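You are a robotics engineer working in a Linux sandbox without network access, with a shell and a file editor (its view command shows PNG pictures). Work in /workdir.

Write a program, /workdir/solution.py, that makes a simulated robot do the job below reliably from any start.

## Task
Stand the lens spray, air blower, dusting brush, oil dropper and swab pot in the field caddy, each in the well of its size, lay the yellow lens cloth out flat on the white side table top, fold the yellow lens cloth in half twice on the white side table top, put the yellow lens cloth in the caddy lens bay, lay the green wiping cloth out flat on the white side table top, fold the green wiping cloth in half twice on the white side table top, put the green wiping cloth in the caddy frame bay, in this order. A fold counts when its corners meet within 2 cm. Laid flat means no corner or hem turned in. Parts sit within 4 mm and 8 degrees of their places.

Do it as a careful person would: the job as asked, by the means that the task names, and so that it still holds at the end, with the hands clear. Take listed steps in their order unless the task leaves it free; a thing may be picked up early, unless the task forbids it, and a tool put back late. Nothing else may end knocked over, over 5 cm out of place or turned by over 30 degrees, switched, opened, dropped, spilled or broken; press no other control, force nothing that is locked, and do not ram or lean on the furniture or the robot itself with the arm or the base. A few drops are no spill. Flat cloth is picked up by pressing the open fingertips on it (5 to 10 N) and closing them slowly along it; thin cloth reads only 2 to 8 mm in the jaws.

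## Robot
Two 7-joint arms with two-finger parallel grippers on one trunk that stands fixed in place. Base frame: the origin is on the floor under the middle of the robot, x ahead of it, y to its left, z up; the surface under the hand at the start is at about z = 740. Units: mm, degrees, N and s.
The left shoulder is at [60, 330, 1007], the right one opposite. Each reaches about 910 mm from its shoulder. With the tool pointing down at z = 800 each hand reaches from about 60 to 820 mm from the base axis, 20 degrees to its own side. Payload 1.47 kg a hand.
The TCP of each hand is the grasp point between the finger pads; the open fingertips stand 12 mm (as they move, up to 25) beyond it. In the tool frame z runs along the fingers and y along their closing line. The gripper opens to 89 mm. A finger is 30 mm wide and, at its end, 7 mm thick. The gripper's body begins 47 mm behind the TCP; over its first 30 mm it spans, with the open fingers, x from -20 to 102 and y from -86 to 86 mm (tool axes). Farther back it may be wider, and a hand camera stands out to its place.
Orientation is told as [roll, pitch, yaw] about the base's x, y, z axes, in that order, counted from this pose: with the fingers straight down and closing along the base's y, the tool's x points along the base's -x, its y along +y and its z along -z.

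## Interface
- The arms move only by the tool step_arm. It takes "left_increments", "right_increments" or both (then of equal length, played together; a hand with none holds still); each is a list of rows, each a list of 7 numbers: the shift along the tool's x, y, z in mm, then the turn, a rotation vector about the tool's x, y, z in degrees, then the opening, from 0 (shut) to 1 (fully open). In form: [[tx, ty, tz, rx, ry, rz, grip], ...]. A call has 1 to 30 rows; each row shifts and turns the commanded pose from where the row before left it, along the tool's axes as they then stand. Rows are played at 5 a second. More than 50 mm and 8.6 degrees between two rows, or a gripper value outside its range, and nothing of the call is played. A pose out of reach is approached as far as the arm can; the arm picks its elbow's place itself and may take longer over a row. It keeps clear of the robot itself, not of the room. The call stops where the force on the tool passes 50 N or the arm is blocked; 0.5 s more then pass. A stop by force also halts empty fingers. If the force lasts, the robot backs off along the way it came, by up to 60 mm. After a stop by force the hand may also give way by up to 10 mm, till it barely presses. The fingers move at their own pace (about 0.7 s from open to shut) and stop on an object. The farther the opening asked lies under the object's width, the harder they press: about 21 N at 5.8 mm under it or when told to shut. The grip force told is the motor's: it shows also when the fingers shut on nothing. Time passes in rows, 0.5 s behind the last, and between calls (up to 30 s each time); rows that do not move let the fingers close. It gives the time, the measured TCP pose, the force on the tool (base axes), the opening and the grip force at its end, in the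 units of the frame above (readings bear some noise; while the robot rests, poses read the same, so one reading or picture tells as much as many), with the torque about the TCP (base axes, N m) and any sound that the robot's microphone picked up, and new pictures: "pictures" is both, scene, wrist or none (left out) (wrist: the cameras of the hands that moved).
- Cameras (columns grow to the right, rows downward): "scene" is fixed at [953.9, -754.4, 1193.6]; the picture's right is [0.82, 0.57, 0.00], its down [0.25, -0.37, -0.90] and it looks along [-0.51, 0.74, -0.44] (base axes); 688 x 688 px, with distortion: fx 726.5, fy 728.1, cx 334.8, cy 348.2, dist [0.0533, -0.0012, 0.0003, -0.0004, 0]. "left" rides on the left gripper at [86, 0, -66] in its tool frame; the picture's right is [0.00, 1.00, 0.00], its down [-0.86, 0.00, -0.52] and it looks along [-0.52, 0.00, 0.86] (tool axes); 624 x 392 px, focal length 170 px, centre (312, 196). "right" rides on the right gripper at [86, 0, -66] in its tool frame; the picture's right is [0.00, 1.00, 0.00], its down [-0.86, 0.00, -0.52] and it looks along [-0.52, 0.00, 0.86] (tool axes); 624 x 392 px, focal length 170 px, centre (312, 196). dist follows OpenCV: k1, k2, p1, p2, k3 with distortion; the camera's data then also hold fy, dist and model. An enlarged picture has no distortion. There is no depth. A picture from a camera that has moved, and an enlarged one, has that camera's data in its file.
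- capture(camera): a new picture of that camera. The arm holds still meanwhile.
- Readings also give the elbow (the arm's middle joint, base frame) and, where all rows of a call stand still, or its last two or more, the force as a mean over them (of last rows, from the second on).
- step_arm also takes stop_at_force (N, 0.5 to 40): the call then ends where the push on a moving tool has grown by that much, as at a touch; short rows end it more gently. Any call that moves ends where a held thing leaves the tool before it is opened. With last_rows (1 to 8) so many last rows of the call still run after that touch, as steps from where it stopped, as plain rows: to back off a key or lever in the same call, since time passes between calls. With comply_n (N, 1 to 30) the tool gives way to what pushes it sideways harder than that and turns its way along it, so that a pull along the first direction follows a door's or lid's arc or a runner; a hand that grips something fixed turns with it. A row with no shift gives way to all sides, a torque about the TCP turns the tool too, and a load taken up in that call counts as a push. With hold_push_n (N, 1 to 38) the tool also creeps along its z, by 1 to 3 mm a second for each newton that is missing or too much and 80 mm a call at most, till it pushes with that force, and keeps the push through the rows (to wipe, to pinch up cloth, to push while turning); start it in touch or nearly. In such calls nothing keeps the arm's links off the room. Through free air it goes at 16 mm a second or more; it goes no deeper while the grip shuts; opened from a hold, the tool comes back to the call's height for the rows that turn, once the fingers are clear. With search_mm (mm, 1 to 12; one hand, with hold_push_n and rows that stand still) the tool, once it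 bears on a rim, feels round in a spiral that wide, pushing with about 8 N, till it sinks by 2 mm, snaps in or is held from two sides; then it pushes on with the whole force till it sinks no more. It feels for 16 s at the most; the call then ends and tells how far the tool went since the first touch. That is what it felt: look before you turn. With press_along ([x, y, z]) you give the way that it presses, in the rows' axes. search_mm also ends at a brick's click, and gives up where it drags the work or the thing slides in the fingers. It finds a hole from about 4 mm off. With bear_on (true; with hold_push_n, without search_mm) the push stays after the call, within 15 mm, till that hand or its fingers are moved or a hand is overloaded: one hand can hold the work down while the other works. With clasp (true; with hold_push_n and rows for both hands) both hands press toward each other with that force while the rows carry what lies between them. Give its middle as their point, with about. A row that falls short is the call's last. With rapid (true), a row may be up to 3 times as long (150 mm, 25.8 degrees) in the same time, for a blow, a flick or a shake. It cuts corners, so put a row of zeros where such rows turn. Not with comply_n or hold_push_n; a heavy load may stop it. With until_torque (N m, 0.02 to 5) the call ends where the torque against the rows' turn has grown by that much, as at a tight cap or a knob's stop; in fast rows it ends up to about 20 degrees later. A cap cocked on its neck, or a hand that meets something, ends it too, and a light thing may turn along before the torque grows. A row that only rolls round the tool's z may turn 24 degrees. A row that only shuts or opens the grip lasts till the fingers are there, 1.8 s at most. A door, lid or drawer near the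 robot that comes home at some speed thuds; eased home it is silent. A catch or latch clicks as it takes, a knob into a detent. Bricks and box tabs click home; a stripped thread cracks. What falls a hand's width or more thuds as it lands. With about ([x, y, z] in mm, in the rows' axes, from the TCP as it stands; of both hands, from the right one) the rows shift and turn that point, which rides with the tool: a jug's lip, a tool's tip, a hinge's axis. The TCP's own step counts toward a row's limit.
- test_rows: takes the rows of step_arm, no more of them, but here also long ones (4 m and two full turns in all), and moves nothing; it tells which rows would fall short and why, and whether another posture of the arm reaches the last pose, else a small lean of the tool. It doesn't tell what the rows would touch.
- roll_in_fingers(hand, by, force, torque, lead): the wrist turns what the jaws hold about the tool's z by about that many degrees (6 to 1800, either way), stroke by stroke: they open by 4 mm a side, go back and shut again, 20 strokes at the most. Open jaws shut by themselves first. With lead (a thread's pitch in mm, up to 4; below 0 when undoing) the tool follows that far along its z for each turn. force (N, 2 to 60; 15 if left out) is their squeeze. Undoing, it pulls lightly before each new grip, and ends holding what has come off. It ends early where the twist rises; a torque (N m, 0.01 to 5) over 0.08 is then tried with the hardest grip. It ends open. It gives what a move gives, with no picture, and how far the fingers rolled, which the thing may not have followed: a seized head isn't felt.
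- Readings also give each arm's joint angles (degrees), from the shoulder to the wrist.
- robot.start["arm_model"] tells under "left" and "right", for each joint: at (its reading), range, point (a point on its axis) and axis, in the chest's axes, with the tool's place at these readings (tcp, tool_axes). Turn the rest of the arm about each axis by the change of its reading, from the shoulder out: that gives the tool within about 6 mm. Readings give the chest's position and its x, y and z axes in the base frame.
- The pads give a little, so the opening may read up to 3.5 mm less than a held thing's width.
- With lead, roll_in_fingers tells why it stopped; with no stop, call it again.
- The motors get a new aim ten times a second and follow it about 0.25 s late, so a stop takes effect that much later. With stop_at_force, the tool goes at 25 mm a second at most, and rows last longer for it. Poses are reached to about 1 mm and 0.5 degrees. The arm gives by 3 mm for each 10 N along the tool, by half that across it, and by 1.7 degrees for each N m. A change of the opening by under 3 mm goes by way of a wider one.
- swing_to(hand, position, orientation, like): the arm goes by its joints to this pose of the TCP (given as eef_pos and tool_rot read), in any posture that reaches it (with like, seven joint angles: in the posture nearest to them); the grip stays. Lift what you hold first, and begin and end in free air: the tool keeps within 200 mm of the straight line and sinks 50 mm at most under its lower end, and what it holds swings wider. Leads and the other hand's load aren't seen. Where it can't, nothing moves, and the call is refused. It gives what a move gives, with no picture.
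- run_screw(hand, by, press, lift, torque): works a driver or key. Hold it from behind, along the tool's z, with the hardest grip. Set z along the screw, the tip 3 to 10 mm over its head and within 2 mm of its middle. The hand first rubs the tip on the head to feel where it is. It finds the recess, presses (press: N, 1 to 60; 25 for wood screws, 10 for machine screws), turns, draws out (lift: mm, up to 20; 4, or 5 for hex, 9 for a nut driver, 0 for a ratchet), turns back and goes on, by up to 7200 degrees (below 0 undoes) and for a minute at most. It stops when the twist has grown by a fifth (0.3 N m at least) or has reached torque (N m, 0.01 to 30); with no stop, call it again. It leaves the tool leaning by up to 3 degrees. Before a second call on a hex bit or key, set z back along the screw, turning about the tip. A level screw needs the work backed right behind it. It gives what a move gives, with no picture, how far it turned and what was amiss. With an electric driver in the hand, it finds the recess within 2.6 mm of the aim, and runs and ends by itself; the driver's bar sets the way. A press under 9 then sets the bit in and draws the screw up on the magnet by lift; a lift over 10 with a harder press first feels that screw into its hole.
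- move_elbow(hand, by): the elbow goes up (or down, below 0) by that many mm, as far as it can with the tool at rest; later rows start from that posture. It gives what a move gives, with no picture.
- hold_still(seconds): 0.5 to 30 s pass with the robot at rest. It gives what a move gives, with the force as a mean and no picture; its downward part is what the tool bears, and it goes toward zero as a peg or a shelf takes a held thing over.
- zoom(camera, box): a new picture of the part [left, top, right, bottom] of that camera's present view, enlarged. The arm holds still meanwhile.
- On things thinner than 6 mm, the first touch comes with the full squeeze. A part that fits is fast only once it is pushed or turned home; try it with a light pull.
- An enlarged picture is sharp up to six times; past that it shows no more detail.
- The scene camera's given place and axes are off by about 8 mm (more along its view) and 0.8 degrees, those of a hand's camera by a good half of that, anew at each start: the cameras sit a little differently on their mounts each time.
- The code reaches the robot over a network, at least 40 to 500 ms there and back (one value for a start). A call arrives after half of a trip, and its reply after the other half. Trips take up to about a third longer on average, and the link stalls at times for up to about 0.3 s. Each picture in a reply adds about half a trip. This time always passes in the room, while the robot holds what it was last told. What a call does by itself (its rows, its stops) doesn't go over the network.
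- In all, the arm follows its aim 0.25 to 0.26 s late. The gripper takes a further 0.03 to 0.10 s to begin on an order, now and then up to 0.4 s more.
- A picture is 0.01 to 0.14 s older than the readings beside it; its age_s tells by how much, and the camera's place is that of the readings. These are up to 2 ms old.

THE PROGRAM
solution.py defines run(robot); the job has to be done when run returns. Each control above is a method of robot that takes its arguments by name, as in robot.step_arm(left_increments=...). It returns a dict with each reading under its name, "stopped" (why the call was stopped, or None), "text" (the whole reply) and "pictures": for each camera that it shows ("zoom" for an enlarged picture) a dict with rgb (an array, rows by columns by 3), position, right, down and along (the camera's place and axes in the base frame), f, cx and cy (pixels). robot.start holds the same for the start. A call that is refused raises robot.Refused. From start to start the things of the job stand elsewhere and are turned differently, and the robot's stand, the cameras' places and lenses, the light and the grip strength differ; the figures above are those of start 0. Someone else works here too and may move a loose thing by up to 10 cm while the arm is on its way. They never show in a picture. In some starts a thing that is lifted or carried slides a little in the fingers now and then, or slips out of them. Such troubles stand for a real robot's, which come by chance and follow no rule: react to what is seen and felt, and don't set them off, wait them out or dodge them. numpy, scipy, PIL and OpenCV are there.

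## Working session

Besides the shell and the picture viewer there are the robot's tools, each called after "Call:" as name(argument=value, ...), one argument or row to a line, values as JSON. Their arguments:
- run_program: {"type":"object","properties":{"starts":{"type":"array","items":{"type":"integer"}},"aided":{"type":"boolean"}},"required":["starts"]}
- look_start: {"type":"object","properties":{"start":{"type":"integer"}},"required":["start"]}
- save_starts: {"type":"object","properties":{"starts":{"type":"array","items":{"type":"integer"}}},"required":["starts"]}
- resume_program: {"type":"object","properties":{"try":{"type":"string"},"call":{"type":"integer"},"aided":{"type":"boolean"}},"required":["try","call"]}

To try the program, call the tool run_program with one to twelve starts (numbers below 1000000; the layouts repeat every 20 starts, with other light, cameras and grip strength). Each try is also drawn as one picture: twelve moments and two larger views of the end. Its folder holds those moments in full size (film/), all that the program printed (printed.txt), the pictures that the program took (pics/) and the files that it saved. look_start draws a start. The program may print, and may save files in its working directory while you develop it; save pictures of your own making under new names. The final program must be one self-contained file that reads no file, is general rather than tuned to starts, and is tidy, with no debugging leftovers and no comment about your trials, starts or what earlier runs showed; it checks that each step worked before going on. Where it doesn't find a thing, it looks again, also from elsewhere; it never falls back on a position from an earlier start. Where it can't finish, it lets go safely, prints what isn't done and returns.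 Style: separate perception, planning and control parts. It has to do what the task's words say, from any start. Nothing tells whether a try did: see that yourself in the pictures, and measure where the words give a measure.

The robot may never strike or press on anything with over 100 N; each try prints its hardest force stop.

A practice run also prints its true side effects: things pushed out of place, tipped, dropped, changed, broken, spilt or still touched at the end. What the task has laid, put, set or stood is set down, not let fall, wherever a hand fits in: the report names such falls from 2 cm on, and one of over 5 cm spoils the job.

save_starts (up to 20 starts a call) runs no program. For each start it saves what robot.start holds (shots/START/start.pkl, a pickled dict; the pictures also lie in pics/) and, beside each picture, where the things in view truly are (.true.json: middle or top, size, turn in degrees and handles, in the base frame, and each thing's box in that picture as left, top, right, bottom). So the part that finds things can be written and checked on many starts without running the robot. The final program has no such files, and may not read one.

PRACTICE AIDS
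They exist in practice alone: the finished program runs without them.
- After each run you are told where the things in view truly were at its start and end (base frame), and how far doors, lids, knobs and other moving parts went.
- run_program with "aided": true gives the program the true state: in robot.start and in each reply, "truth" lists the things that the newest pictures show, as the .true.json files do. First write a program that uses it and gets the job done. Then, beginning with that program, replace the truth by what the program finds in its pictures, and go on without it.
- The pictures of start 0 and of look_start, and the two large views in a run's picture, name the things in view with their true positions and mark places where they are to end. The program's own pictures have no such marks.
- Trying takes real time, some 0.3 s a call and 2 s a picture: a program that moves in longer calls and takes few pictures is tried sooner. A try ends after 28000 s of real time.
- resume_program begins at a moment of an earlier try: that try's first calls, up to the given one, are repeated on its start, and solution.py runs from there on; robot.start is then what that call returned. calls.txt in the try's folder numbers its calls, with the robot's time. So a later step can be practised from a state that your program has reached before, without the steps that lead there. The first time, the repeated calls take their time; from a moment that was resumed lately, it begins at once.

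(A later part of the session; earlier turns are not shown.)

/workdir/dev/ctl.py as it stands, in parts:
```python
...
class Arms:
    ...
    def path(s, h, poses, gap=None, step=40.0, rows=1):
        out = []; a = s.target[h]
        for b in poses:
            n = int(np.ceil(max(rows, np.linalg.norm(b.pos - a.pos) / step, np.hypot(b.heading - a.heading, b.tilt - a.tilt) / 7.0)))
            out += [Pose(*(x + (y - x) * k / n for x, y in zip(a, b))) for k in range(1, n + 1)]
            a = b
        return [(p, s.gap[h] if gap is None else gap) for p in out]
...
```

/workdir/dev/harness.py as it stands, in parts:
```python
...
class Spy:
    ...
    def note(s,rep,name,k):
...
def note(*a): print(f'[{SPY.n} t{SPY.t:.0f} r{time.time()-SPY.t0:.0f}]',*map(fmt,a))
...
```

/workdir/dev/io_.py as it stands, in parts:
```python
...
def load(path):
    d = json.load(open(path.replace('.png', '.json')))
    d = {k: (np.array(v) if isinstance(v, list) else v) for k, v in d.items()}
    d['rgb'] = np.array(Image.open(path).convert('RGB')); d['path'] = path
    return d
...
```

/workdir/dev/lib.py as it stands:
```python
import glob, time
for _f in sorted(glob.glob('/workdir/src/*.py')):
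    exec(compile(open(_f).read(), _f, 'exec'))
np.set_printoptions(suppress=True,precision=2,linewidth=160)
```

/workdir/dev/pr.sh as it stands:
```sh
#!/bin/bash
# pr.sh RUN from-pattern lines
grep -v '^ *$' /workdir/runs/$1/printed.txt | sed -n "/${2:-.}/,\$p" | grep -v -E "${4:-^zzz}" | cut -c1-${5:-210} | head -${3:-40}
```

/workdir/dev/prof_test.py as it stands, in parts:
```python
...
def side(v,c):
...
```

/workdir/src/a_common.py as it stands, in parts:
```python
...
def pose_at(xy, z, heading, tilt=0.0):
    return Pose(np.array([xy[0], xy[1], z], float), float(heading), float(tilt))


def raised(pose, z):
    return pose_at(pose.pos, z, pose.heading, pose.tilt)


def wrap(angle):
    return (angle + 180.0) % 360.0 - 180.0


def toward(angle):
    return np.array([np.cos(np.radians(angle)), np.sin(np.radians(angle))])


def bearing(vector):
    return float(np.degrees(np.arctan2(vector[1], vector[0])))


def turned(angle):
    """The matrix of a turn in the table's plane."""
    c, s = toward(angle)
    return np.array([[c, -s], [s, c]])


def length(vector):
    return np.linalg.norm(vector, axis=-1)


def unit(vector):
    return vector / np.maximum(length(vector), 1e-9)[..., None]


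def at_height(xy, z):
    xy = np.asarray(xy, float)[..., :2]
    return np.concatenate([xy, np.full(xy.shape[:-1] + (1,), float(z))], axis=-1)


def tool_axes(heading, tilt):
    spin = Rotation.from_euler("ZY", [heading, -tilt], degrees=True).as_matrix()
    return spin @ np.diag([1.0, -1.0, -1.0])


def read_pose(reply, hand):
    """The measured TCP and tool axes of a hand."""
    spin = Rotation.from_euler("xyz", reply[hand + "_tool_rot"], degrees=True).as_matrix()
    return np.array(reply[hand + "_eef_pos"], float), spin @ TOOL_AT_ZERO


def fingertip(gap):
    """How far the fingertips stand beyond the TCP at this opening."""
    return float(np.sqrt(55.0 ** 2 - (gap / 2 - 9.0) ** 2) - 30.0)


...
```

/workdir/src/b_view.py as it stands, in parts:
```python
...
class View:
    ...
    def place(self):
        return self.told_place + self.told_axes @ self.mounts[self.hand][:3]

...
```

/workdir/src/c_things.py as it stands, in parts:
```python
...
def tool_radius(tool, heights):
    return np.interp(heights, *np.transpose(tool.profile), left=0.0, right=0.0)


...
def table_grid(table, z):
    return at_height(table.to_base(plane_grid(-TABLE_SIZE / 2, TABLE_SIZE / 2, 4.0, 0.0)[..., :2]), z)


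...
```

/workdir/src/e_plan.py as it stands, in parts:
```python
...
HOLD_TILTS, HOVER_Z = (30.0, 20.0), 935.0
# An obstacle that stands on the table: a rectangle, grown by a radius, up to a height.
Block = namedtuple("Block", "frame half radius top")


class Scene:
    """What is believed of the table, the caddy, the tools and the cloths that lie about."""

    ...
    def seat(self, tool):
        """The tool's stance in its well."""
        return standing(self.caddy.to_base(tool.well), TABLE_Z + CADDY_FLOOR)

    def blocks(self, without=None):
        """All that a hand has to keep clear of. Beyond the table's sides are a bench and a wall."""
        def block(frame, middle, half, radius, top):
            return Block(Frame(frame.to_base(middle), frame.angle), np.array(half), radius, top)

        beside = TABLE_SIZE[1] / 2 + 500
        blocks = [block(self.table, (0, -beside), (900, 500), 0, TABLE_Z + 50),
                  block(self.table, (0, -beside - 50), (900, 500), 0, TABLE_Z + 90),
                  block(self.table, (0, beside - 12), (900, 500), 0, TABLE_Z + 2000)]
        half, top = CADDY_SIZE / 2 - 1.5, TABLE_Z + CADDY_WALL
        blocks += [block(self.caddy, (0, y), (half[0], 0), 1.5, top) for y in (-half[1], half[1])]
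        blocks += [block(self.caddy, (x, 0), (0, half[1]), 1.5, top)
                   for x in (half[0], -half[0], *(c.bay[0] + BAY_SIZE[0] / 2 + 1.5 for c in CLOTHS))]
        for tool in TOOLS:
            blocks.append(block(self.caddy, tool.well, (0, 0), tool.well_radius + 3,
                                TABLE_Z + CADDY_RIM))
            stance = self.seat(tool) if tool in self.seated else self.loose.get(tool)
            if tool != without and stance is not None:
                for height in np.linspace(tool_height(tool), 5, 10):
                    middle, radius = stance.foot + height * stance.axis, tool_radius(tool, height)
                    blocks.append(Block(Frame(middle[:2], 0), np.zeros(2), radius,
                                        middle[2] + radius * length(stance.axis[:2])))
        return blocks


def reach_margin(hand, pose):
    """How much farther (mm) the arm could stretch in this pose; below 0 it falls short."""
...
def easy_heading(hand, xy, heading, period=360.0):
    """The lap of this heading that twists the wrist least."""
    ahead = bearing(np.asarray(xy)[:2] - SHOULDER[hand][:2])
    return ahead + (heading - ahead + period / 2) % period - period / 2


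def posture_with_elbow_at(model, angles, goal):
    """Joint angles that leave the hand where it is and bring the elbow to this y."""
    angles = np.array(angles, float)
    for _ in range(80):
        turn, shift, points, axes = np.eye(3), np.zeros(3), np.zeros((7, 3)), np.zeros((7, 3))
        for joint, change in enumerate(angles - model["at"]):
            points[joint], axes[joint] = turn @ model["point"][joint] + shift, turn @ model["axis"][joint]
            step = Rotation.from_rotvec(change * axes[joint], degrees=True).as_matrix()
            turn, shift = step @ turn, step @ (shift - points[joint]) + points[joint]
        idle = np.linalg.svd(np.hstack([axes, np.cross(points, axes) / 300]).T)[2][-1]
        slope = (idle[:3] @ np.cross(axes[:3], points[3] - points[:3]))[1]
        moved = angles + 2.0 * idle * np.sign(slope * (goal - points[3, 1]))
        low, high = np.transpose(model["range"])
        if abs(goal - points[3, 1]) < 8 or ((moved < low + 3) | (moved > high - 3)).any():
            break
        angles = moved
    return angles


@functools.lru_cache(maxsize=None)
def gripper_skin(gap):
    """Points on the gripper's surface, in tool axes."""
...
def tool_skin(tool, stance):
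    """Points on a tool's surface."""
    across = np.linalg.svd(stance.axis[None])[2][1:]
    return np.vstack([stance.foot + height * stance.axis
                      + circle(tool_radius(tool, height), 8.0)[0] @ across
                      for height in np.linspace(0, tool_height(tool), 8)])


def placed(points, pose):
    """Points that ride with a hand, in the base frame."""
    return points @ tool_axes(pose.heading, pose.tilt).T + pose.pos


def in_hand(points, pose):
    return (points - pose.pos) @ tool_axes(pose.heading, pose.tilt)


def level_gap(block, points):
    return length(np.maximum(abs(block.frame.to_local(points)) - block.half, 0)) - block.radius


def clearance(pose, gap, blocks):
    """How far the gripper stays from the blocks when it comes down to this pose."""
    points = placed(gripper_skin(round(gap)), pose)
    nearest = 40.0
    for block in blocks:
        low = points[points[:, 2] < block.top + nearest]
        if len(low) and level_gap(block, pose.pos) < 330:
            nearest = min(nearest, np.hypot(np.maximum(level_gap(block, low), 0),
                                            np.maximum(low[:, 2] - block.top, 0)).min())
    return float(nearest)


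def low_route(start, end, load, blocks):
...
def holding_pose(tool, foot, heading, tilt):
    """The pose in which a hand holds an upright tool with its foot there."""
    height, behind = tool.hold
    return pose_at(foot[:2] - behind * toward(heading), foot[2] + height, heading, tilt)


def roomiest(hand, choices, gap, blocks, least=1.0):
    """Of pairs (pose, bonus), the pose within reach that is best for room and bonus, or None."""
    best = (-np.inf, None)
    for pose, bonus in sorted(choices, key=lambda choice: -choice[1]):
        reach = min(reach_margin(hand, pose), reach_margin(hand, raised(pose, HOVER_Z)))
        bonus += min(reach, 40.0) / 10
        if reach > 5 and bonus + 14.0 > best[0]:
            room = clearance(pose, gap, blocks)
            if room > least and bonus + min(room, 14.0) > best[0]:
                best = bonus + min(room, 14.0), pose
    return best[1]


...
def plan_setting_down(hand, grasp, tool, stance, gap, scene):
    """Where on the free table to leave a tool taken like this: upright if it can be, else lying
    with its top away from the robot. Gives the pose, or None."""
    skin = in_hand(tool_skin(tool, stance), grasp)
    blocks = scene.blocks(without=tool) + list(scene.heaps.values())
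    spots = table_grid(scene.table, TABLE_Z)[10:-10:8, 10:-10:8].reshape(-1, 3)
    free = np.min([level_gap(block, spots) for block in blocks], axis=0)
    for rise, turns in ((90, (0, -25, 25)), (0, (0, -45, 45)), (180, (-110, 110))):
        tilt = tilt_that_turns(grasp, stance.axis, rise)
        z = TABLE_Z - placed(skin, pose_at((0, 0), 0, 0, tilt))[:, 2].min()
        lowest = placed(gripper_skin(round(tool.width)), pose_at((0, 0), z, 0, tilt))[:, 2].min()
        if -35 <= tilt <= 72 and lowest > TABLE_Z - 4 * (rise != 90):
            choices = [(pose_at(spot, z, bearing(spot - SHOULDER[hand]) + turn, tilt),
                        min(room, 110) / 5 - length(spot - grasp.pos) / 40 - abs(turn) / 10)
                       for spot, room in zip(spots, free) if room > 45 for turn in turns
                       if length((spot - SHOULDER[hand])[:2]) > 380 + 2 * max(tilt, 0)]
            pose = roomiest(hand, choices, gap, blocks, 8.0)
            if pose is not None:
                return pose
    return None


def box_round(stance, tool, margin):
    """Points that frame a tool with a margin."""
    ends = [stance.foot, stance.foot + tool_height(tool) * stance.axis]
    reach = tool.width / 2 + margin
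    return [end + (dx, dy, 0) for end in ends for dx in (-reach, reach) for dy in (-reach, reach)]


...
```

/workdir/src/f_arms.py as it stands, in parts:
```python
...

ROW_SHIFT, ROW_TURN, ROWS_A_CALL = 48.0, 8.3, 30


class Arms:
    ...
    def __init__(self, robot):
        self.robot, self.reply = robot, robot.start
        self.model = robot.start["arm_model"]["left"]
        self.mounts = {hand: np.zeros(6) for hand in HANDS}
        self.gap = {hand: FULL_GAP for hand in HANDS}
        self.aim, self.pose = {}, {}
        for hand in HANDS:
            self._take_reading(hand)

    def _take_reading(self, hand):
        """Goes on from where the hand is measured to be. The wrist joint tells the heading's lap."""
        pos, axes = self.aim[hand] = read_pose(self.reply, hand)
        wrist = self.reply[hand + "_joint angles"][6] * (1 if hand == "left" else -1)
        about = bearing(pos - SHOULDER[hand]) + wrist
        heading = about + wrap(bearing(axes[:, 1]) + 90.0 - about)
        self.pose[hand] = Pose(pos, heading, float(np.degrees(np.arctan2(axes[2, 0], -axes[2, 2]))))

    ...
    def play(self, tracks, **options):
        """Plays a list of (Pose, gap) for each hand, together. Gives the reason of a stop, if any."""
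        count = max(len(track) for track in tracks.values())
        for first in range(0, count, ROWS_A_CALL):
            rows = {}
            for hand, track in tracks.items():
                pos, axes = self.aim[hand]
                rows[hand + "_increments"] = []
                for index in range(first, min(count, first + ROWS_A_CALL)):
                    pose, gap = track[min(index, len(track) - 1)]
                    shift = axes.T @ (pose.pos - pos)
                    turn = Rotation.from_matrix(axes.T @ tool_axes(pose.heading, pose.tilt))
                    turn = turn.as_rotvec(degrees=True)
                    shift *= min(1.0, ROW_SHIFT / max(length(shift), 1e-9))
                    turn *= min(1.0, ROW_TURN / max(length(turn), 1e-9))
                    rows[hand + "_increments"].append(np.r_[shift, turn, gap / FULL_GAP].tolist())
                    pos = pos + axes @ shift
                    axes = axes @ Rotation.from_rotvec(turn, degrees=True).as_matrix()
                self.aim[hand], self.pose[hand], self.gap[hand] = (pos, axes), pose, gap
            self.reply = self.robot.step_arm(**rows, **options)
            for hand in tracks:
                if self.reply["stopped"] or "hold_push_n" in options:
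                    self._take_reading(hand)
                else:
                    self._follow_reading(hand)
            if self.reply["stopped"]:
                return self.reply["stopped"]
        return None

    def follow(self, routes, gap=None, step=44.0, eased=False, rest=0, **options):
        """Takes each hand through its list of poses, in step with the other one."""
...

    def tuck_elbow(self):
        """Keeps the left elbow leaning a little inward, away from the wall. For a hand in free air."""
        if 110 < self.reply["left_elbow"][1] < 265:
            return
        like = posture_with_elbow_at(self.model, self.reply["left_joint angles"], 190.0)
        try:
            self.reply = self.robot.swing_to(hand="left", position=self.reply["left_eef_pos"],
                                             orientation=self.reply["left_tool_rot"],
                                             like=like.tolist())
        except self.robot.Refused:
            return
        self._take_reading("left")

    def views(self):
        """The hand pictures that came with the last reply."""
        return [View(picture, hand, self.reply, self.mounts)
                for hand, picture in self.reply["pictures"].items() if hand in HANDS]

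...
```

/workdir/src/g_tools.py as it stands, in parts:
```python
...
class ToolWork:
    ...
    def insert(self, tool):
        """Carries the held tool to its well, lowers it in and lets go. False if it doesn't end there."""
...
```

```bash
cd /workdir; X='(spray|blower|brush|dropper|pot) \[|route|caddy \[|search'; for s in 17 18 19; do echo "== $s"; dev/pr.sh 021_start$s DROP 14 "$X" 180; done; echo; dev/pr.sh 021_start19 'DROP swab' 12 "$X" 180; grep -n -i -E 'leant|wall' runs/021_start18/printed.txt | head -5; echo; dev/pr.sh 021_start14 DROP 12 "$X" 180
```

```text
== 17
[28 t72 r100] DROP air blower 0.57
  [29] STOP: stopped in row 9 (right hand): the held thing left the tool; the commanded pose is now the measured one
[40 t113 r179]   close [573.4,101.9,762.5] [68.0,72.9,7.8] 0.62 [573.0,102.0,763.0] 86
[40 t113 r184]   fallen 62.00 None None None
[40 t113 r186]   fallen 52.00 None None None
[50 t155 r241]   close [573.3,101.9,762.6] [67.3,73.5,7.8] 0.61 [573.0,102.0,763.0] 86
[50 t155 r242]   fallen 62.00 None None None
[50 t155 r243]   fallen 52.00 None None None
[60 t197 r328]   close [573.2,101.8,762.8] [67.4,73.5,8.1] 0.60 [573.0,102.0,763.0] 86
[60 t197 r333]   fallen 62.00 None None None
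[60 t197 r335]   fallen 52.00 None None None
[69 t236 r393]   close [573.3,101.5,762.6] [67.5,73.3,8.8] 0.62 [573.0,102.0,763.0] 86
[69 t236 r395]   fallen 62.00 None None None
[69 t236 r396]   fallen 52.00 None None None
== 18
[17 t53 r61] DROP lens spray 0.83
[29 t96 r138]   close [761.5,-157.6,785.3] [99.9,4.0,0.3] 0.67 [762.0,-158.0,785.0] 90
[29 t96 r144]   fallen 50.00 ([750.9,-158.1,808.2] 2.27 15) 14.98 ([555.0,162.5,778.9] 44.85 14.81)
[34 t112 r155]   closed 30.80 28.20 [-0.3,-0.3,-0.4] [0.3,-0.2,-0.1]
[36 t118 r161]   set down [0.8,-0.2,-0.8] [563.0,170.0,756.0] 90 [49.0,48.0,-6.0,83.0,7.0,34.0,-4.0]
[48 t161 r241]   close [562.6,170.4,754.6] [70.9,70.5,-1.3] 0.52 [563.0,170.0,755.0] 90
[48 t161 r246]   fallen 50.00 ([555.9,163.7,773.0] 44.85 15) 40.00 ([555.0,162.5,774.3] 44.85 15.74)
[53 t177 r259]   closed 30.90 27.90 [0.4,0.3,0.7] [0.2,0.6,0.3]
[55 t181 r263]   set down [0.7,-0.3,-1.5] [562.0,169.0,756.0] 89 [69.0,54.0,-32.0,82.0,40.0,38.0,-22.0]
[66 t222 r337]   close [561.4,169.1,754.6] [70.2,71.2,-1.7] 0.52 [562.0,169.0,755.0] 90
[66 t222 r340]   fallen 50.00 ([554.8,162.4,773.0] 45.40 15) 40.00 ([555.0,162.5,774.3] 44.85 15.97)
[71 t238 r351]   closed 30.60 27.80 [0.5,0.4,0.4] [0.3,1.1,0.6]
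[73 t242 r356]   set down [0.4,0.4,-0.5] [563.0,170.0,756.0] 89 [63.0,51.0,-24.0,83.0,30.0,36.0,-17.0]
  [83] > right hand out of reach, approached as far as the arm can: row 5 (row 5: joint 1 at its end (1 is at the shoulder); short by 22.0 mm and 0.0 degrees)
== 19
[52 t122 r146] DROP dusting brush 0.86
[64 t162 r224]   close [701.8,-109.9,783.4] [93.9,33.7,7.7] 0.49 [701.0,-110.0,783.0] 86
[64 t162 r226]   fallen 42.00 ([682.1,-117.0,800.8] 19.73 0) 2.11 ([411.0,50.5,772.3] 47.31 -4.40)
[69 t178 r237]   closed 23.20 27.70 [-0.4,0.7,0.2] [-0.2,0.2,-0.2]
[71 t185 r246]   set down [-0.3,1.2,0.5] [423.0,66.0,755.0] 90 [174.0,-50.0,-118.0,109.0,-51.0,60.0,33.0]
[83 t226 r335]   close [423.9,64.2,752.6] [68.2,73.0,4.0] 0.47 [423.0,65.0,753.0] 88
[83 t226 r336]   fallen 42.00 ([424.9,65.3,770.2] 46.93 -20) 34.28 ([411.0,50.5,787.2] 47.31 67.72)
[88 t242 r352]   closed 23.20 27.60 [-0.4,-0.3,0.1] [0.8,-0.0,0.4]
[90 t250 r364]   set down [1.7,0.6,1.0] [425.0,64.0,785.0] 1 [25.0,52.0,22.0,143.0,-0.0,-79.0,-19.0]
[98 t269 r387] dusting brush heading 47.17 30.00 room 40.00 hover [0.3,-1.3] 0.53
[102 t277 r395]   closed 24.20 27.50 [-0.2,-0.1,0.1] [-0.2,-0.2,0.5]
[105 t284 r409]   high 25.70 [0.0,0.0] [0.9,0.3] 24.20
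[106 t286 r412]   high 26.00 [1.2,0.7] [0.1,-0.4] 24.20
[107 t289 r417]   high 0.30 [-0.0,-1.4] [-1.0,1.0] 24.20

[133 t338 r474] DROP swab pot 0.70
[145 t379 r565]   close [702.0,-166.3,793.5] [-37.3,56.8,73.4] 0.59 [701.0,-166.0,794.0] 43
[145 t379 r566]   fallen 68.00 None None None
[145 t379 r568]   fallen 58.00 None None None
  [147] > right hand out of reach, approached as far as the arm can: row 6 (row 6: joint 7 at its end (1 is at the shoulder); short by 4.0 mm and 1.0 degrees)
[155 t433 r672]   close [702.0,-166.6,793.5] [-37.3,56.8,73.4] 0.61 [701.0,-166.0,794.0] 43
[155 t433 r674]   fallen 68.00 None None None
[155 t433 r675]   fallen 58.00 None None None
[165 t483 r764]   close [701.8,-166.3,793.2] [-37.2,55.8,74.2] 0.59 [701.0,-166.0,794.0] 43
[165 t483 r766]   fallen 68.00 None None None
[165 t483 r768]   fallen 58.00 None None None
[174 t527 r833]   close [701.9,-166.3,793.5] [-36.7,56.0,74.3] 0.60 [701.0,-166.0,794.0] 43
73:  [104] > the left forearm leant on something, up to 58 N
76:  [109] > the left forearm leant on something, up to 161 N
82:  [111] > the left forearm leant on something, up to 57 N

[29 t70 r80] DROP air blower 0.39
[41 t104 r145]   close [475.0,15.4,772.7] [-0.2,0.7,100.0] 0.45 [474.0,15.0,772.0] 0
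[43 t110 r152] air blower heading 30.50 30.00 room 20.68 hover [0.5,-0.4] 0.70
[47 t117 r157]   closed 43.40 28.30 [-0.2,-0.2,0.4] [0.4,0.4,-0.5]
[50 t122 r162]   high 23.20 [0.0,0.0] [1.1,0.1] 43.40
[51 t125 r165]   high -0.60 [1.2,0.7] [-0.8,-0.3] 43.40
[55 t129 r169]   seated 0.59 [780.0,-84.0,803.0] 0
[57 t134 r173] dusting brush heading 59.85 30.00 room 40.00 hover [-0.2,-0.0] 0.52
[61 t141 r180]   closed 23.90 28.10 [0.1,0.0,-0.1] [0.2,0.3,0.7]
[64 t150 r192]   high 0.60 [0.0,0.0] [-0.2,-0.3] 23.90
[68 t153 r197]   seated 0.42 [716.0,-68.0,789.0] 0
[70 t156 r200] oil dropper heading 49.75 30.00 room 14.19 hover [0.7,1.0] 0.51
```

```bash
cd /workdir; python3 - <<'E'
import pickle,numpy as np
L=pickle.load(open('runs/021_start18/log.pkl','rb'))['log']
last=None
for e in L[:115]:
    r=e['rep']
    if 'left_elbow' in r:
        k=tuple(np.round(r['left_eef_pos'],-1))+tuple(np.round(r['left_elbow'],-1))
        if k!=last: print(e['n'],e['name'],np.round(r['left_eef_pos']),np.round(r['left_tool_rot']),'elb',np.round(r['left_elbow']),np.round(r['left_joint angles']), 'LEANT' if 'leant' in r['text'] else '')
        last=k
m=pickle.load(open('shots/0/start.pkl','rb'))['arm_model']
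for h in m: print(h,{k:np.round(np.array(v),2).tolist() for k,v in m[h].items()})
E
```

```text
0 start [ 432.  284. 1040.] [0. 0. 0.] elb [   9.  356. 1299.] [  18.  -20.   -9.  125.   -3.   75. -170.] 
1 step_arm [ 500.  278. 1020.] [ 0.  0. 30.] elb [  79.  331. 1306.] [  15.   -6.   -8.  115.   -1.   71. -142.] 
2 swing_to [ 500.  279. 1019.] [ 0.  0. 30.] elb [  78.  220. 1279.] [ -74.  -24.   69.  114.   23.   76. -162.] 
3 step_arm [461. 270. 980.] [ 0. -0. 90.] elb [  54.  135. 1234.] [ -74.  -44.   66.  125.   40.   79. -115.] 
4 step_arm [441. 280. 999.] [ -0.  10. 180.] elb [  41.   66. 1146.] [-76. -68.  56. 134.  57.  88. -39.] 
5 swing_to [441. 279. 999.] [   0.   10. -180.] elb [ -16.  196. 1260.] [-46. -38.  45. 137.  30.  64. -17.] 
6 step_arm [499. 260. 961.] [ -0.  -0. 120.] elb [  87.  304. 1302.] [-43.  -6.  50. 122.   5.  62. -55.] 
7 swing_to [499. 260. 961.] [ -0.  -0. 120.] elb [  84.  207. 1280.] [-76. -24.  77. 121.  26.  67. -71.] 
8 step_arm [448. 258. 980.] [ -0.  30. 180.] elb [ -67.  116. 1170.] [-49. -62.  55. 152.  64.  53. -33.] 
9 step_arm [577. 238. 969.] [   0.   20. -160.] elb [  94.   97. 1187.] [-85. -54.  80. 119.  55.  60.  -5.] 
10 swing_to [577. 238. 969.] [  -0.   20. -160.] elb [  87.  186. 1268.] [-80. -28.  86. 122.  26.  45.  14.] 
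11 step_arm [ 382.  323. 1079.] [   0.   15. -170.] elb [ -75.  176. 1220.] [-42. -52.  29. 138.  26.  76. -14.] 
21 step_arm [419. 274. 979.] [   0.   30. -165.] elb [-107.  163. 1187.] [-35. -59.  49. 157.  44.  45.  -4.] 
22 step_arm [548. 253. 972.] [   0.   20. -145.] elb [  65.  132. 1230.] [-76. -42.  79. 124.  36.  53.  20.] 
23 step_arm [ 379.  319. 1080.] [   0.   15. -170.] elb [ -76.  167. 1216.] [-44. -54.  30. 138.  28.  78. -15.] 
39 step_arm [440. 192. 980.] [  -0.   30. -150.] elb [ -82.  109. 1142.] [-47. -66.  65. 142.  46.  57.  20.] 
40 swing_to [440. 193. 979.] [   0.   30. -150.] elb [ -80.  180. 1224.] [-34. -48.  59. 145.  24.  45.  38.] 
41 step_arm [572. 174. 971.] [  -0.   20. -130.] elb [  99.  151. 1240.] [-86. -36.  96. 109.  21.  59.  54.] 
42 step_arm [ 380.  317. 1079.] [  -0.   15. -170.] elb [ -90.  215. 1237.] [-31. -49.  23. 139.  19.  73.  -6.] 
58 step_arm [487. 258. 981.] [   0.   30. -180.] elb [ -33.  245. 1282.] [-27. -32.  39. 150.  28.  28.  -9.] 
59 step_arm [617. 239. 970.] [  -0.   20. -160.] elb [ 130.  224. 1279.] [-100.  -20.  107.  114.   13.   43.   23.] 
60 step_arm [ 379.  319. 1080.] [   0.   15. -170.] elb [ -87.  196. 1232.] [-36. -51.  26. 138.  22.  74.  -9.] 
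76 step_arm [406. 252. 980.] [  -0.   30. -165.] elb [-128.  185. 1188.] [-28. -59.  47. 158.  38.  45.   4.] 
77 step_arm [536. 232. 971.] [   0.   20. -145.] elb [  51.  155. 1247.] [-70. -37.  78. 126.  30.  50.  28.] 
78 step_arm [ 378.  320. 1080.] [  -0.   15. -170.] elb [ -82.  182. 1225.] [-39. -52.  28. 138.  24.  76. -12.] 
88 step_arm [464. 196. 980.] [   0.   30. -150.] elb [ -63.  124. 1185.] [-48. -57.  67. 141.  40.  49.  24.] 
89 step_arm [593. 175. 971.] [  -0.   20. -130.] elb [ 114.  101. 1191.] [-90. -51.  91. 103.  38.  66.  44.] 
90 swing_to [592. 175. 971.] [  -0.   20. -130.] elb [ 123.  176. 1259.] [-95. -30. 106. 105.  12.  57.  60.] 
91 step_arm [ 380.  320. 1079.] [   0.   15. -170.] elb [ -96.  234. 1242.] [-27. -48.  20. 139.  16.  72.  -3.] 
101 step_arm [471. 278. 981.] [   0.   30. -180.] elb [ -49.  259. 1275.] [-21. -34.  31. 153.  25.  28. -10.] 
102 step_arm [601. 258. 969.] [  -0.   20. -160.] elb [ 134.  349. 1294.] [-52.   8.  65. 118. -25.  44.  47.] 
103 swing_to [601. 258. 969.] [  -0.   20. -160.] elb [ 127.  304. 1294.] [ 55.   5. -45. 119. -10.  41.  37.] 
104 step_arm [546. 259. 995.] [  -1.   19. -163.] elb [  79.  364. 1302.] [ 55. -11. -41. 126. -23.  48.  44.] LEANT
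109 step_arm [538. 262. 983.] [  -0.   18. -165.] elb [  78.  368. 1303.] [ 54. -12. -41. 129. -23.  46.  41.] LEANT
111 swing_to [539. 261. 983.] [   0.   18. -165.] elb [  52.  248. 1296.] [-52. -18.  59. 130.  13.  43.  14.] LEANT
112 step_arm [ 380.  318. 1083.] [  -0.   15. -170.] elb [ -88.  204. 1231.] [-34. -50.  25. 138.  20.  74.  -7.] Traceback (most recent call last):
    return bound(*args, **kwds)
numpy._core._exceptions._UFuncOutputCastingError: Cannot cast ufunc 'multiply' output from dtype('float64') to dtype('bool') with casting rule 'same_kind'

During handling of the above exception, another exception occurred:

Traceback (most recent call last):
  File "<stdin>", line 11, in <module>
numpy._core._exceptions._UFuncOutputCastingError: Cannot cast ufunc 'multiply' output from dtype('float64') to dtype('bool') with casting rule 'same_kind'
```

```bash
cd /workdir; head -c 900 runs/021_start18/calls.txt; echo; python3 - <<'E'
import pickle,numpy as np
m=pickle.load(open('/workdir/shots/0/start.pkl','rb'))['arm_model']
for k,v in m['left'].items(): print(k,v)
E
```

```text
1 1.5 s step_arm
2 4.2 s swing_to
3 8.0 s step_arm
4 12.5 s step_arm
5 14.4 s swing_to
6 18.2 s step_arm
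7 21.3 s swing_to
8 24.9 s step_arm
9 27.8 s step_arm
10 38.7 s swing_to
11 41.5 s step_arm
12 44.4 s step_arm
13 44.7 s zoom
14 46.4 s step_arm
15 49.7 s step_arm
16 51.2 s step_arm
17 52.7 s step_arm
18 55.4 s step_arm
19 56.8 s step_arm
20 58.1 s step_arm
21 60.9 s step_arm
22 63.8 s step_arm
23 87.1 s step_arm
24 89.8 s step_arm
25 90.2 s zoom
26 92.7 s step_arm
27 93.0 s zoom
28 95.5 s step_arm
29 95.8 s zoom
30 104.2 s step_arm
31 105.6 s step_arm
32 109.0 s step_arm
33 110.0 s step_arm
34 111.5 s step_arm
35 116.2 s step_arm
36 118.4 s step_arm
37 119.8 s step_arm
38 121.4 s step_arm
39 125.2 s step_arm
40 126.9 s swing_to
41 129.5 s step_arm
42 152.2 s step_arm
43 155.5 s step_arm
44 155.8 s zoom
45 158.4 s step_arm
46 158.7 s zoom
47 161.2 s step_arm
48 161.5 s zoom
49 168.8 
at [-60.88, -38.67, 42.93, 126.25, 25.45, 84.61, 152.52]
range [[-175.0, 175.0], [-116.0, 118.0], [-175.0, 175.0], [-3.0, 181.0], [-175.0, 175.0], [-95.0, 178.0], [-175.0, 175.0]]
point [[60.0, 330.0, 0.0], [60.0, 330.0, 0.0], [-29.1, 170.1, 228.8], [16.7, 178.9, 252.8], [340.5, 309.4, 290.8], [340.5, 309.4, 290.8], [408.2, 344.2, 193.9]]
axis [[0.0, 0.0, -1.0], [-0.8736, 0.4867, 0.0], [0.3041, 0.5459, -0.7807], [-0.3809, 0.8209, 0.4256], [-0.884, -0.4582, 0.0926], [-0.4604, 0.8877, -0.0026], [-0.0024, 0.0017, 1.0]]
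slides [False, False, False, False, False, False, False]
tcp [408.6, 344.0, 44.1]
tool_axes [[-1.0, 0.0012, -0.0024], [0.0012, 1.0, -0.0017], [0.0024, -0.0017, -1.0]]
```

```bash
cd /workdir; cat > dev/ik.py <<'E'
from lib import *
import pickle
M=pickle.load(open('/workdir/shots/0/start.pkl','rb'))['arm_model']
def fk(model,angles):
    turn,shift,points,axes=np.eye(3),np.zeros(3),np.zeros((7,3)),np.zeros((7,3))
    for j,ch in enumerate(np.array(angles)-model['at']):
        points[j],axes[j]=turn@model['point'][j]+shift,turn@model['axis'][j]
        st=Rotation.from_rotvec(ch*axes[j],degrees=True).as_matrix(); turn,shift=st@turn,st@(shift-points[j])+points[j]
    o=np.array([0,0,1007.])
    return points+o,axes,turn@model['tcp']+shift+o,turn@np.array(model['tool_axes']).T
def track(model,q,poses,k=0.,w=np.ones(7)):
    q=np.array(q,float); out=[]
    for pos,R in poses:
        for _ in range(2):
            P,A,t,T=fk(model,q); J=np.vstack([np.cross(A,t-P).T/1000,A.T])
            e=np.r_[(pos-t)/1000,Rotation.from_matrix(R@T.T).as_rotvec()]
            Jw=J*w; q+=np.degrees(w*(Jw.T@np.linalg.solve(Jw@Jw.T+1e-5*np.eye(6),e)))
        out.append((q.copy(),P[3]))
    return out
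E
cat > /tmp/t2.py <<'E'
import sys; sys.path.insert(0,'/workdir/dev')
from ik import *
from scipy.spatial.transform import Slerp
L=pickle.load(open('/workdir/runs/021_start18/log.pkl','rb'))['log']
last=None; m=M['left']
for e in L[:103]:
    r=e['rep']
    if 'left_elbow' not in r: continue
    if last is not None and e['name']=='step_arm' and length(np.array(r['left_eef_pos'])-last['left_eef_pos'])>20:
        (p0,R0),(p1,R1)=read_pose(last,'left'),read_pose(r,'left'); S=Slerp([0,1],Rotation.from_matrix([R0,R1]))
        q,el=track(m,last['left_joint angles'],[(p0+s*(p1-p0),S(s).as_matrix()) for s in np.linspace(0,1,25)])[-1]
        print(e['n'],'from',round(last['left_elbow'][1]),'true',round(r['left_elbow'][1]),'pred',round(el[1]),np.round(q-r['left_joint angles']))
    last=r
E
python3 /tmp/t2.py
```

```text
1 from 356 true 331 pred 332 [ 0. -0. -0.  0. -0. -0.  0.]
3 from 220 true 135 pred 137 [-0. -0.  0. -0.  0.  0.  0.]
4 from 135 true 66 pred 67 [ 0.  0.  0.  0. -0. -0.  0.]
6 from 196 true 304 pred 298 [-3. -1.  3. -0.  1. -0. -0.]
8 from 207 true 116 pred 119 [ 1.  1. -0.  0. -1. -1.  0.]
9 from 116 true 97 pred 96 [-0. -0. -0. -0.  0.  0. -0.]
11 from 186 true 176 pred 175 [-0. -0. -0. -0.  0.  0. -0.]
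21 from 176 true 163 pred 161 [-0. -0.  0. -0.  1.  0. -0.]
22 from 163 true 132 pred 137 [ 0.  1.  0.  0. -1. -0.  1.]
23 from 132 true 167 pred 163 [-1. -0.  0. -0.  0.  0. -0.]
39 from 167 true 109 pred 108 [ 0. -0.  0.  0.  0.  0. -0.]
41 from 180 true 151 pred 149 [ 0. -0. -0.  0.  0. -0. -0.]
42 from 151 true 215 pred 214 [-0. -0.  0.  0.  0.  0. -0.]
58 from 215 true 245 pred 244 [-1. -0.  1.  0.  1.  0. -1.]
59 from 245 true 224 pred 432 [ 42.  50. -24.  -3. -65.  16.  42.]
60 from 224 true 196 pred 199 [ 1.  0. -0.  0. -0. -0.  0.]
76 from 196 true 185 pred 185 [-0. -0.  0.  0.  0.  0. -0.]
77 from 185 true 155 pred 153 [ 0. -0.  0.  0.  0.  0. -0.]
78 from 155 true 182 pred 183 [ 0.  0. -0.  0. -0. -0.  0.]
88 from 182 true 124 pred 124 [-0. -0.  0. -0.  0.  0. -0.]
89 from 124 true 101 pred 103 [ 0.  0.  0.  0. -0. -0.  0.]
91 from 176 true 234 pred 233 [ 1.  0. -0. -0. -0. -0.  0.]
101 from 234 true 259 pred 259 [-0. -0.  0. -0.  0.  0. -0.]
102 from 259 true 349 pred 348 [ 2. -0. -2.  0.  1. -0. -1.]
```

```bash
cd /workdir; cat > /tmp/t3.py <<'E'
import sys; sys.path.insert(0,'/workdir/dev')
from ik import *
def lean(model,q):
    P=fk(model,q)[0]; ax=unit(P[4]-P[0]); right=unit(np.cross(ax,UP)); top=np.cross(right,ax); e=P[3]-P[0]
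    return np.degrees(np.arctan2(e@right,e@top))
for s in range(20):
    S=pickle.load(open(f'/workdir/shots/{s}/start.pkl','rb'))
    print(s,*[f"{h[0]} {np.round(S[h+'_eef_pos']).astype(int)} {np.round(S[h+'_joint angles']).astype(int)[[0,1,2,6]]} {lean(M[h],S[h+'_joint angles']):.0f}" for h in HANDS])
for s in (13,14):
    L=pickle.load(open(f'/workdir/runs/021_start{s}/log.pkl','rb'))['log']
    print(s,' '.join(f"{lean(M['right'],e['rep']['right_joint angles']):.0f}/{e['rep']['right_joint angles'][0]:.0f}/{e['rep']['right_joint angles'][1]:.0f}" for e in L[::4] if 'left_elbow' in e['rep']))
E
python3 /tmp/t3.py
```

```text
0 l [ 409  344 1051] [-61 -39  43 152] 38 r [ 459  -62 1046] [  30    0    4 -146] 0
1 l [ 436  308 1018] [-58 -34  50 160] 33 r [ 455  -82 1051] [  27   -2    5 -148] -0
2 l [ 536  367 1018] [ -3   0  -2 175] -0 r [ 448 -117 1036] [  37   -7   -8 -150] 1
3 l [ 437  238 1020] [  23  -18   -8 -164] -3 r [ 440 -144 1052] [  83  -18  -50 -142] 18
4 l [437 412 992] [-60 -24  42 153] 20 r [510  14 997] [  23   19   18 -139] 6
5 l [ 470  378 1018] [-55 -18  43 163] 15 r [ 458  -65 1032] [  28    0    5 -146] -0
6 l [ 408  430 1088] [-71 -32  40 144] 31 r [ 459  -58 1017] [  29    1    5 -146] 0
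7 l [ 409  344 1080] [-31 -28  22 168] 15 r [ 378 -100 1075] [  50  -17  -12 -141] 5
8 l [ 420  253 1035] [  20  -22   -7 -166] -3 r [ 386  -68 1079] [  37  -12    2 -142] -0
9 l [ 405  288 1063] [-44 -35  38 166] 31 r [ 460  -54 1017] [  30    2    5 -145] 0
10 l [ 436  407 1048] [-71 -30  47 148] 30 r [460 -45 990] [  26    3    9 -144] 1
11 l [ 457  336 1072] [-58 -25  46 163] 25 r [ 451 -105 1017] [  30   -5    0 -150] 0
12 l [ 492  364 1040] [  69   67 -119  129] 84 r [ 457  -69 1042] [  28   -1    5 -147] -0
13 l [ 453  399 1084] [-79 -31  53 148] 35 r [ 462   16 1010] [  31   11   11 -138] 2
14 l [ 471  430 1067] [-26 -11  11 164] 3 r [ 461  -41 1004] [  25    4   11 -144] 1
15 l [ 428  400 1062] [-59 -27  38 154] 23 r [ 462  -21 1063] [  25    6   13 -142] 2
16 l [ 466  439 1075] [-81 -22  55 149] 25 r [ 460  -49 1039] [  30    2    5 -145] 0
17 l [ 512  396 1087] [-88 -15  70 160] 19 r [ 384  -77 1064] [  43  -13   -4 -141] 1
18 l [ 432  284 1040] [  18  -20   -9 -170] -4 r [ 382  -85 1063] [  46  -14   -7 -141] 2
19 l [ 388  252 1055] [  16  -28   -2 -166] -1 r [ 452  -99 1004] [  30   -4    0 -150] 0
13 2/31/11 -0/14/-1 1/15/11 8/41/43 -1/19/25 0/17/16 -3/57/13 4/15/42 -3/28/-5 3/46/19 3/19/31 7/13/19 7/-5/23 4/2/30 2/6/2 4/36/20 1/12/38
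14 1/25/4 -2/16/-6 7/4/21 6/23/36 1/14/38 10/26/27 7/33/40 7/17/30 -9/24/-26 -0/23/-1 7/18/35 4/14/46 4/15/51 11/40/28 8/47/41 -8/34/42 8/19/21 -3/23/24 -3/32/17 -3/27/31 -6/24/38 -2/54/10 -1/48/24 -18/34/49
```

```bash
cd /workdir; python3 - <<'E'
p='src/e_plan.py'; s=open(p).read()
a=s.index('def posture_with_elbow_at'); b=s.index('@functools.lru_cache')
s=s[:a]+'''class ArmModel:
    """An arm's joints. Its lean is the angle by which the elbow is swung from straight up to the right."""

    def __init__(self, start, hand):
        self.joints, self.chest = start["arm_model"][hand], np.array(start["chest position"], float)

    def links(self, angles):
        """A point on each joint's axis, the axes, the TCP and the tool's axes."""
        joints, points, axes = self.joints, np.zeros((7, 3)), np.zeros((7, 3))
        turn, shift = np.eye(3), self.chest
        for i, change in enumerate(np.radians(np.subtract(angles, joints["at"]))):
            points[i], axes[i] = turn @ joints["point"][i] + shift, turn @ joints["axis"][i]
            step = cv2.Rodrigues(change * axes[i])[0]
            turn, shift = step @ turn, step @ (shift - points[i]) + points[i]
        return points, axes, turn @ joints["tcp"] + shift, turn @ np.transpose(joints["tool_axes"])

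    def lean(self, angles):
        points = self.links(angles)[0]
        right, elbow = unit(np.cross(points[4] - points[0], UP)), points[3] - points[0]
        return bearing([elbow @ np.cross(right, unit(points[4] - points[0])), elbow @ right])

    def step_to(self, angles, pos, axes):
        """The least change of the joints toward a pose, and the change that leaves the hand at rest."""
        points, spins, tcp, tool = self.links(angles)
        slopes = np.hstack([np.cross(spins, tcp - points) / 1000, spins]).T
        miss = np.r_[(pos - tcp) / 1000, Rotation.from_matrix(axes @ tool.T).as_rotvec()]
        step = slopes.T @ np.linalg.solve(slopes @ slopes.T + 1e-5 * np.eye(6), miss)
        return np.degrees(step), np.linalg.svd(slopes)[2][-1]

    def leans_along(self, angles, poses):
        """The lean now and at each pose, for an arm that moves its joints as little as it can."""
        leans = [self.lean(angles)]
        for pose in poses:
            for share in (0.5, 1.0):
                angles = angles + share * self.step_to(angles, pose.pos, tool_axes(*pose[1:]))[0]
            leans.append(self.lean(angles))
        return np.array(leans)

    def with_lean(self, angles, goal):
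        """The joint angles that leave the hand where it is and bring the lean nearest to the goal."""
        low, high = np.transpose(self.joints["range"])
        hand = self.links(angles)[2:]
        for _ in range(200):
            step, idle = self.step_to(angles, *hand)
            moved = min((angles + step + way * idle for way in (-2, 2)),
                        key=lambda trial: abs(self.lean(trial) - goal))
            if abs(self.lean(angles) - goal) < 1.5 or ((moved < low + 2) | (moved > high - 2)).any():
                break
            angles = moved
        return angles


'''+s[b:]
a=s.index('def roomiest'); b=s.index('def box_round')
s=s[:a]+'''def roomiest(hand, choices, blocks, least=1.0):
    """Of pairs (Hold, bonus), the Hold within reach that is best for room and bonus, or None."""
    best = (-np.inf, None)
    for hold, bonus in sorted(choices, key=lambda choice: -choice[1]):
        reach = min(reach_margin(hand, hold.pose), reach_margin(hand, raised(hold.pose, HOVER_Z)))
        bonus += min(reach, 40.0) / 10
        if reach > 5 and bonus + 14.0 > best[0]:
            room = clearance(hold.pose, hold.gap, blocks, least)
            if room > least and bonus + min(room, 14.0) > best[0]:
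                best = bonus + min(room, 14.0), hold
    return best[1]


def plan_hold(hand, tool, foot, spare, blocks, tilts=HOLD_TILTS):
    """How to take or leave an upright tool there, with the jaws open by so much more, or None."""
    ahead = bearing(foot - SHOULDER[hand])
    return roomiest(hand, [(Hold(hand, holding_pose(tool, foot, ahead + turn, tilt), tool.width,
                                 tool.width + spare), tilt / 2 - abs(turn) / 30)
                           for tilt in tilts for turn in np.arange(-130.0, 131.0, 5.0)], blocks)


def tilt_that_turns(pose, axis, rise):
    """The tilt at which an axis that rides with the hand rises by this angle on its camera side."""
    return pose.tilt + wrap(rise - bearing([axis[:2] @ toward(pose.heading), axis[2]]))


def holding_places(tool):
    """The heights along a tool at which the pads find an even stretch, and its width there."""
    for height in tool.balance + np.array([0, 8, -8, 16, -16, -28, 30, 47]):
        radii = tool_radius(tool, height + np.arange(-15, 16))
        if (radii > max(0.8 * radii.max(), 4.0)).sum() >= 8:
            yield height, 2 * radii.max()


def plan_fallen_hold(hand, tool, stance, blocks):
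    """How to take a tool across its axis, if possible so that it can be stood up, or None."""
    steep = abs(stance.axis[2]) > 0.9
    turns = np.arange(0, 360, 20.0) if steep else np.add.outer([0, 180], [0, -10, 10]).ravel()
    choices = []
    for (height, width), turn, tilt in itertools.product(holding_places(tool), turns,
                                                         (-20, 0, 20, 40, 58)):
        middle = stance.foot + height * stance.axis
        heading = easy_heading(hand, middle, bearing(stance.axis) + turn)
        for depth, spare in itertools.product((8, 15, 20, 23.7), (18, 7)):
            pose = Pose(middle - depth * tool_axes(heading, tilt)[:, 2], heading, tilt)
            lowest = placed(gripper_skin(round(width)), pose)[:, 2].min()
            if TABLE_Z + 1.5 < lowest < middle[2] - 4 and depth < fingertip(width) - 0.5:
                rights = height >= tool.balance and stands_up(tilt_that_turns(pose, stance.axis, 90))
                choices.append((Hold(hand, pose, width, width + spare),
                                14.0 * rights + spare / 2 - abs(height - tool.balance) / 6 - depth / 4
                                - abs(tilt) / 15 - abs(wrap(2 * turn)) * length(stance.axis[:2]) / 4))
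    return roomiest(hand, choices, blocks, 0.5)


def stands_up(tilt):
    return -36 <= tilt <= 72


def plan_setting_down(hold, tool, stance, scene):
    """How to leave a tool held like this on the free table, handy for the right arm: upright if it
    can be, else lying so that it can be stood up next. None if there is no place."""
    skin = in_hand(tool_skin(tool, stance), hold.pose)
    blocks = scene.blocks(without=tool) + list(scene.heaps.values())
    spots = table_grid(scene.table, TABLE_Z)[12:-12:6, 12:-12:6].reshape(-1, 3)
    free = np.min([level_gap(block, spots) for block in blocks], axis=0)
    for rise in (90, 0, 180):
        tilt = tilt_that_turns(hold.pose, stance.axis, rise)
        hanging = placed(skin, pose_at((0, 0), 0, 0, tilt))
        z = TABLE_Z - hanging[:, 2].min()
        lowest = placed(gripper_skin(round(hold.width)), pose_at((0, 0), z, 0, tilt))[:, 2].min()
        if not stands_up(tilt) or lowest < TABLE_Z - 4 * (rise != 90):
            continue
        choices = []
        for (spot, room), turn in itertools.product(zip(spots, free), (45, 0, 90, -45, -90)):
            ahead, away = bearing(spot - SHOULDER["right"]), length((spot - SHOULDER["right"])[:2])
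            heading = easy_heading(hold.hand, spot, ahead + turn + 180 * (rise == 180))
            pose = pose_at(spot[:2] - turned(heading) @ hanging.mean(axis=0)[:2], z, heading, tilt)
            next_pose = pose_at(spot, HOVER_Z, *((ahead, 15) if rise == 90 else (ahead + turn, -20)))
            if (room > (50 if rise == 90 else 65) and away > 380 + 2 * max(tilt, 0)
                    and reach_margin("right", next_pose) > 25):
                choices.append((hold._replace(pose=pose, gap=hold.width + 16), min(room, 110) / 5
                                - length(spot - hold.pose.pos) / 40 - abs(turn - 45) / 10))
        end = roomiest(hold.hand, choices, blocks, 8.0)
        if end is not None:
            return end
    return None


def plan_shifting(tool, scene, without=()):
    """How either hand can take a tool and where it leaves it, as two Holds, or None."""
    stance, blocks = scene.stance(tool), scene.blocks(tool, *without)
    for hand in reversed(HANDS):
        hold = (stance.axis[2] > 0.99 and plan_hold(hand, tool, stance.foot, 10, blocks, (30, 15, 0))
                or plan_fallen_hold(hand, tool, stance, blocks))
        end = hold and plan_setting_down(hold, tool, stance, scene)
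        if end:
            return hold, end
    return None


def plan_rolling(tool, scene):
    """Where to set the shut fingers on a fallen tool, to roll it toward their heading, or None."""
    stance, blocks = scene.stance(tool), scene.blocks(tool)
    skin = tool_skin(tool, stance)
    top = stance.foot + tool.balance * stance.axis + tool.width / 2 * UP
    for way in sorted((bearing(stance.axis) + 90, bearing(stance.axis) - 90), key=lambda way: -min(
            level_gap(block, skin + at_height(15 * toward(way), 0)).clip(max=15).mean()
            for block in blocks)):
        for hand in reversed(HANDS):
            pose = pose_at(top[:2] - 10 * toward(way), top[2] + fingertip(0),
                           easy_heading(hand, top, way, 180))
            if roomiest(hand, [(Hold(hand, pose, 0, 0), 0)], blocks):
                return hand, pose, toward(way)
    return None


'''+s[b:]
s=s.replace('''def clearance(pose, gap, blocks):
    """How far the gripper stays from the blocks when it comes down to this pose."""''','''def clearance(pose, gap, blocks, enough=0.0):
    """How far the gripper stays from the blocks when it comes down to this pose."""''')
s=s.replace('''                                            np.maximum(low[:, 2] - block.top, 0)).min())
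    return float(nearest)''','''                                            np.maximum(low[:, 2] - block.top, 0)).min())
            if nearest <= enough:
                break
    return float(nearest)''')
s=s.replace('''def clearance(pose, gap, blocks, enough=0.0):
    """How far the gripper stays from the blocks when it comes down to this pose."""''','''def clearance(pose, gap, blocks, least=0.0):
    """How far the gripper stays from the blocks when it comes down to this pose, if over the least."""''').replace('nearest <= enough','nearest <= least')
s=s.replace('''Block = namedtuple("Block", "frame half radius top")
''','''Block = namedtuple("Block", "frame half radius top")

# How a hand holds a tool: its pose, the width between the jaws, and their gap when they are open.
Hold = namedtuple("Hold", "hand pose width gap")
''')
s=s.replace('''    def blocks(self, without=None):''','''    def stance(self, tool):
        return self.seat(tool) if tool in self.seated else self.loose.get(tool)

    def blocks(self, *without):''')
s=s.replace('''            stance = self.seat(tool) if tool in self.seated else self.loose.get(tool)
            if tool != without and stance is not None:''','''            stance = self.stance(tool)
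            if tool not in without and stance is not None:''')
s=s.replace('blocks(without=tool)','blocks(tool)')
s=s.replace('''def plan_rolling(tool, scene):
    """Where to set the shut fingers on a fallen tool, to roll it toward their heading, or None."""''','''def plan_rolling(tool, scene):
    """The hand and pose that set shut fingers on a fallen tool, and the way to roll it, or None."""''')
open(p,'w').write(s)

p='src/f_arms.py'; s=open(p).read()
s=s.replace('''ROW_SHIFT, ROW_TURN, ROWS_A_CALL = 48.0, 8.3, 30
''','''ROW_SHIFT, ROW_TURN, ROWS_A_CALL = 48.0, 8.3, 30
LEFT_LEAN = (22.0, 62.0)  # keeps the left elbow away from the wall beside the table
''')
s=s.replace('''self.model = robot.start["arm_model"]["left"]''','''self.left_arm = ArmModel(robot.start, "left")''')
s=s.replace('''        count = max(len(track) for track in tracks.values())
        for first in range(0, count, ROWS_A_CALL):
            rows = {}
            for hand, track in tracks.items():
                pos, axes = self.aim[hand]
                rows[hand + "_increments"] = []
                for index in range(first, min(count, first + ROWS_A_CALL)):
                    pose, gap = track[min(index, len(track) - 1)]
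''','''        while any(tracks.values()):
            count, rows = ROWS_A_CALL, {}
            if "left" in tracks:
                count = self._mind_left_elbow([pose for pose, _ in tracks["left"][:count]])
            for hand, track in tracks.items():
                pos, axes = self.aim[hand]
                rows[hand + "_increments"] = []
                for pose, gap in track[:count]:
''')
s=s.replace('''                return self.reply["stopped"]
        return None
''','''                return self.reply["stopped"]
            tracks = {hand: track[count:] for hand, track in tracks.items()}
        return None
''')
s=s.replace('''Plays a list of (Pose, gap) for each hand, together.''','''Plays equally long lists of (Pose, gap), one for each hand.''')
a=s.index('    def tuck_elbow'); b=s.index('    def views')
s=s[:a]+'''    def _mind_left_elbow(self, poses):
        """Sets the left elbow so that it keeps its lean; gives for how many of these poses it will."""
        low, high = LEFT_LEAN
        for may_set in (True, False):
            leans = self.left_arm.leans_along(np.array(self.reply["left_joint angles"]), poses)
            strays = (leans < min(low, leans[0] - 3)) | (leans > max(high, leans[0] + 3))
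            if not strays.any():
                return len(poses)
            if may_set:
                self.lean_left_elbow(np.clip(leans[0] + (low + high - leans.min() - leans.max()) / 2,
                                             low + 3, high - 3))
        return max(int(strays.argmax()) - 1, 2)

    def lean_left_elbow(self, goal):
        angles = np.array(self.reply["left_joint angles"])
        lean, wanted = self.left_arm.lean(angles), self.left_arm.with_lean(angles, goal)
        note('  lean', lean, goal, self.left_arm.lean(wanted))
        if lean < 10:
            self._swing("left", wanted)
        elif abs(lean - self.left_arm.lean(wanted)) > 4:
            elbows = [self.left_arm.links(each)[0][3] for each in (angles, wanted)]
            self.reply = self.robot.move_elbow(hand="left", by=float(elbows[1][2] - elbows[0][2]))

    def untwist_right_arm(self):
        """Brings the right arm back to its plain posture if it has wound itself up. Needs free air."""
        angles, pose = self.reply["right_joint angles"], self.pose["right"]
        ahead = bearing(pose.pos - SHOULDER["right"])
        if max(abs(angles[0] - ahead), abs(angles[2]), abs(angles[4])) > 80:
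            note('  untwist', np.array(angles))
            self._swing("right", np.array([ahead, 10, 0, 105, 0, 70, ahead - pose.heading]))

    def _swing(self, hand, like):
        try:
            self.reply = self.robot.swing_to(hand=hand, position=self.reply[hand + "_eef_pos"],
                                             orientation=self.reply[hand + "_tool_rot"],
                                             like=like.tolist())
        except self.robot.Refused:
            return
        self._take_reading(hand)

'''+s[b:]
open(p,'w').write(s)
E
python3 -c "
import pickle
S=pickle.load(open('/workdir/shots/0/start.pkl','rb')); print([k for k in S]); print(S['chest position'])"
```

```text
['stopped', 'text', 't', 'left_eef_pos', 'left_tool_rot', 'left_force', 'left_wrist_torque', 'left_finger_gap', 'left_gripper_force', 'left_joint angles', 'left_elbow', 'right_eef_pos', 'right_tool_rot', 'right_force', 'right_wrist_torque', 'right_finger_gap', 'right_gripper_force', 'right_joint angles', 'right_elbow', 'chest position', 'chest axes', 'pictures', 'arm_model']
[0.0, 0.2, 1007.2]
```

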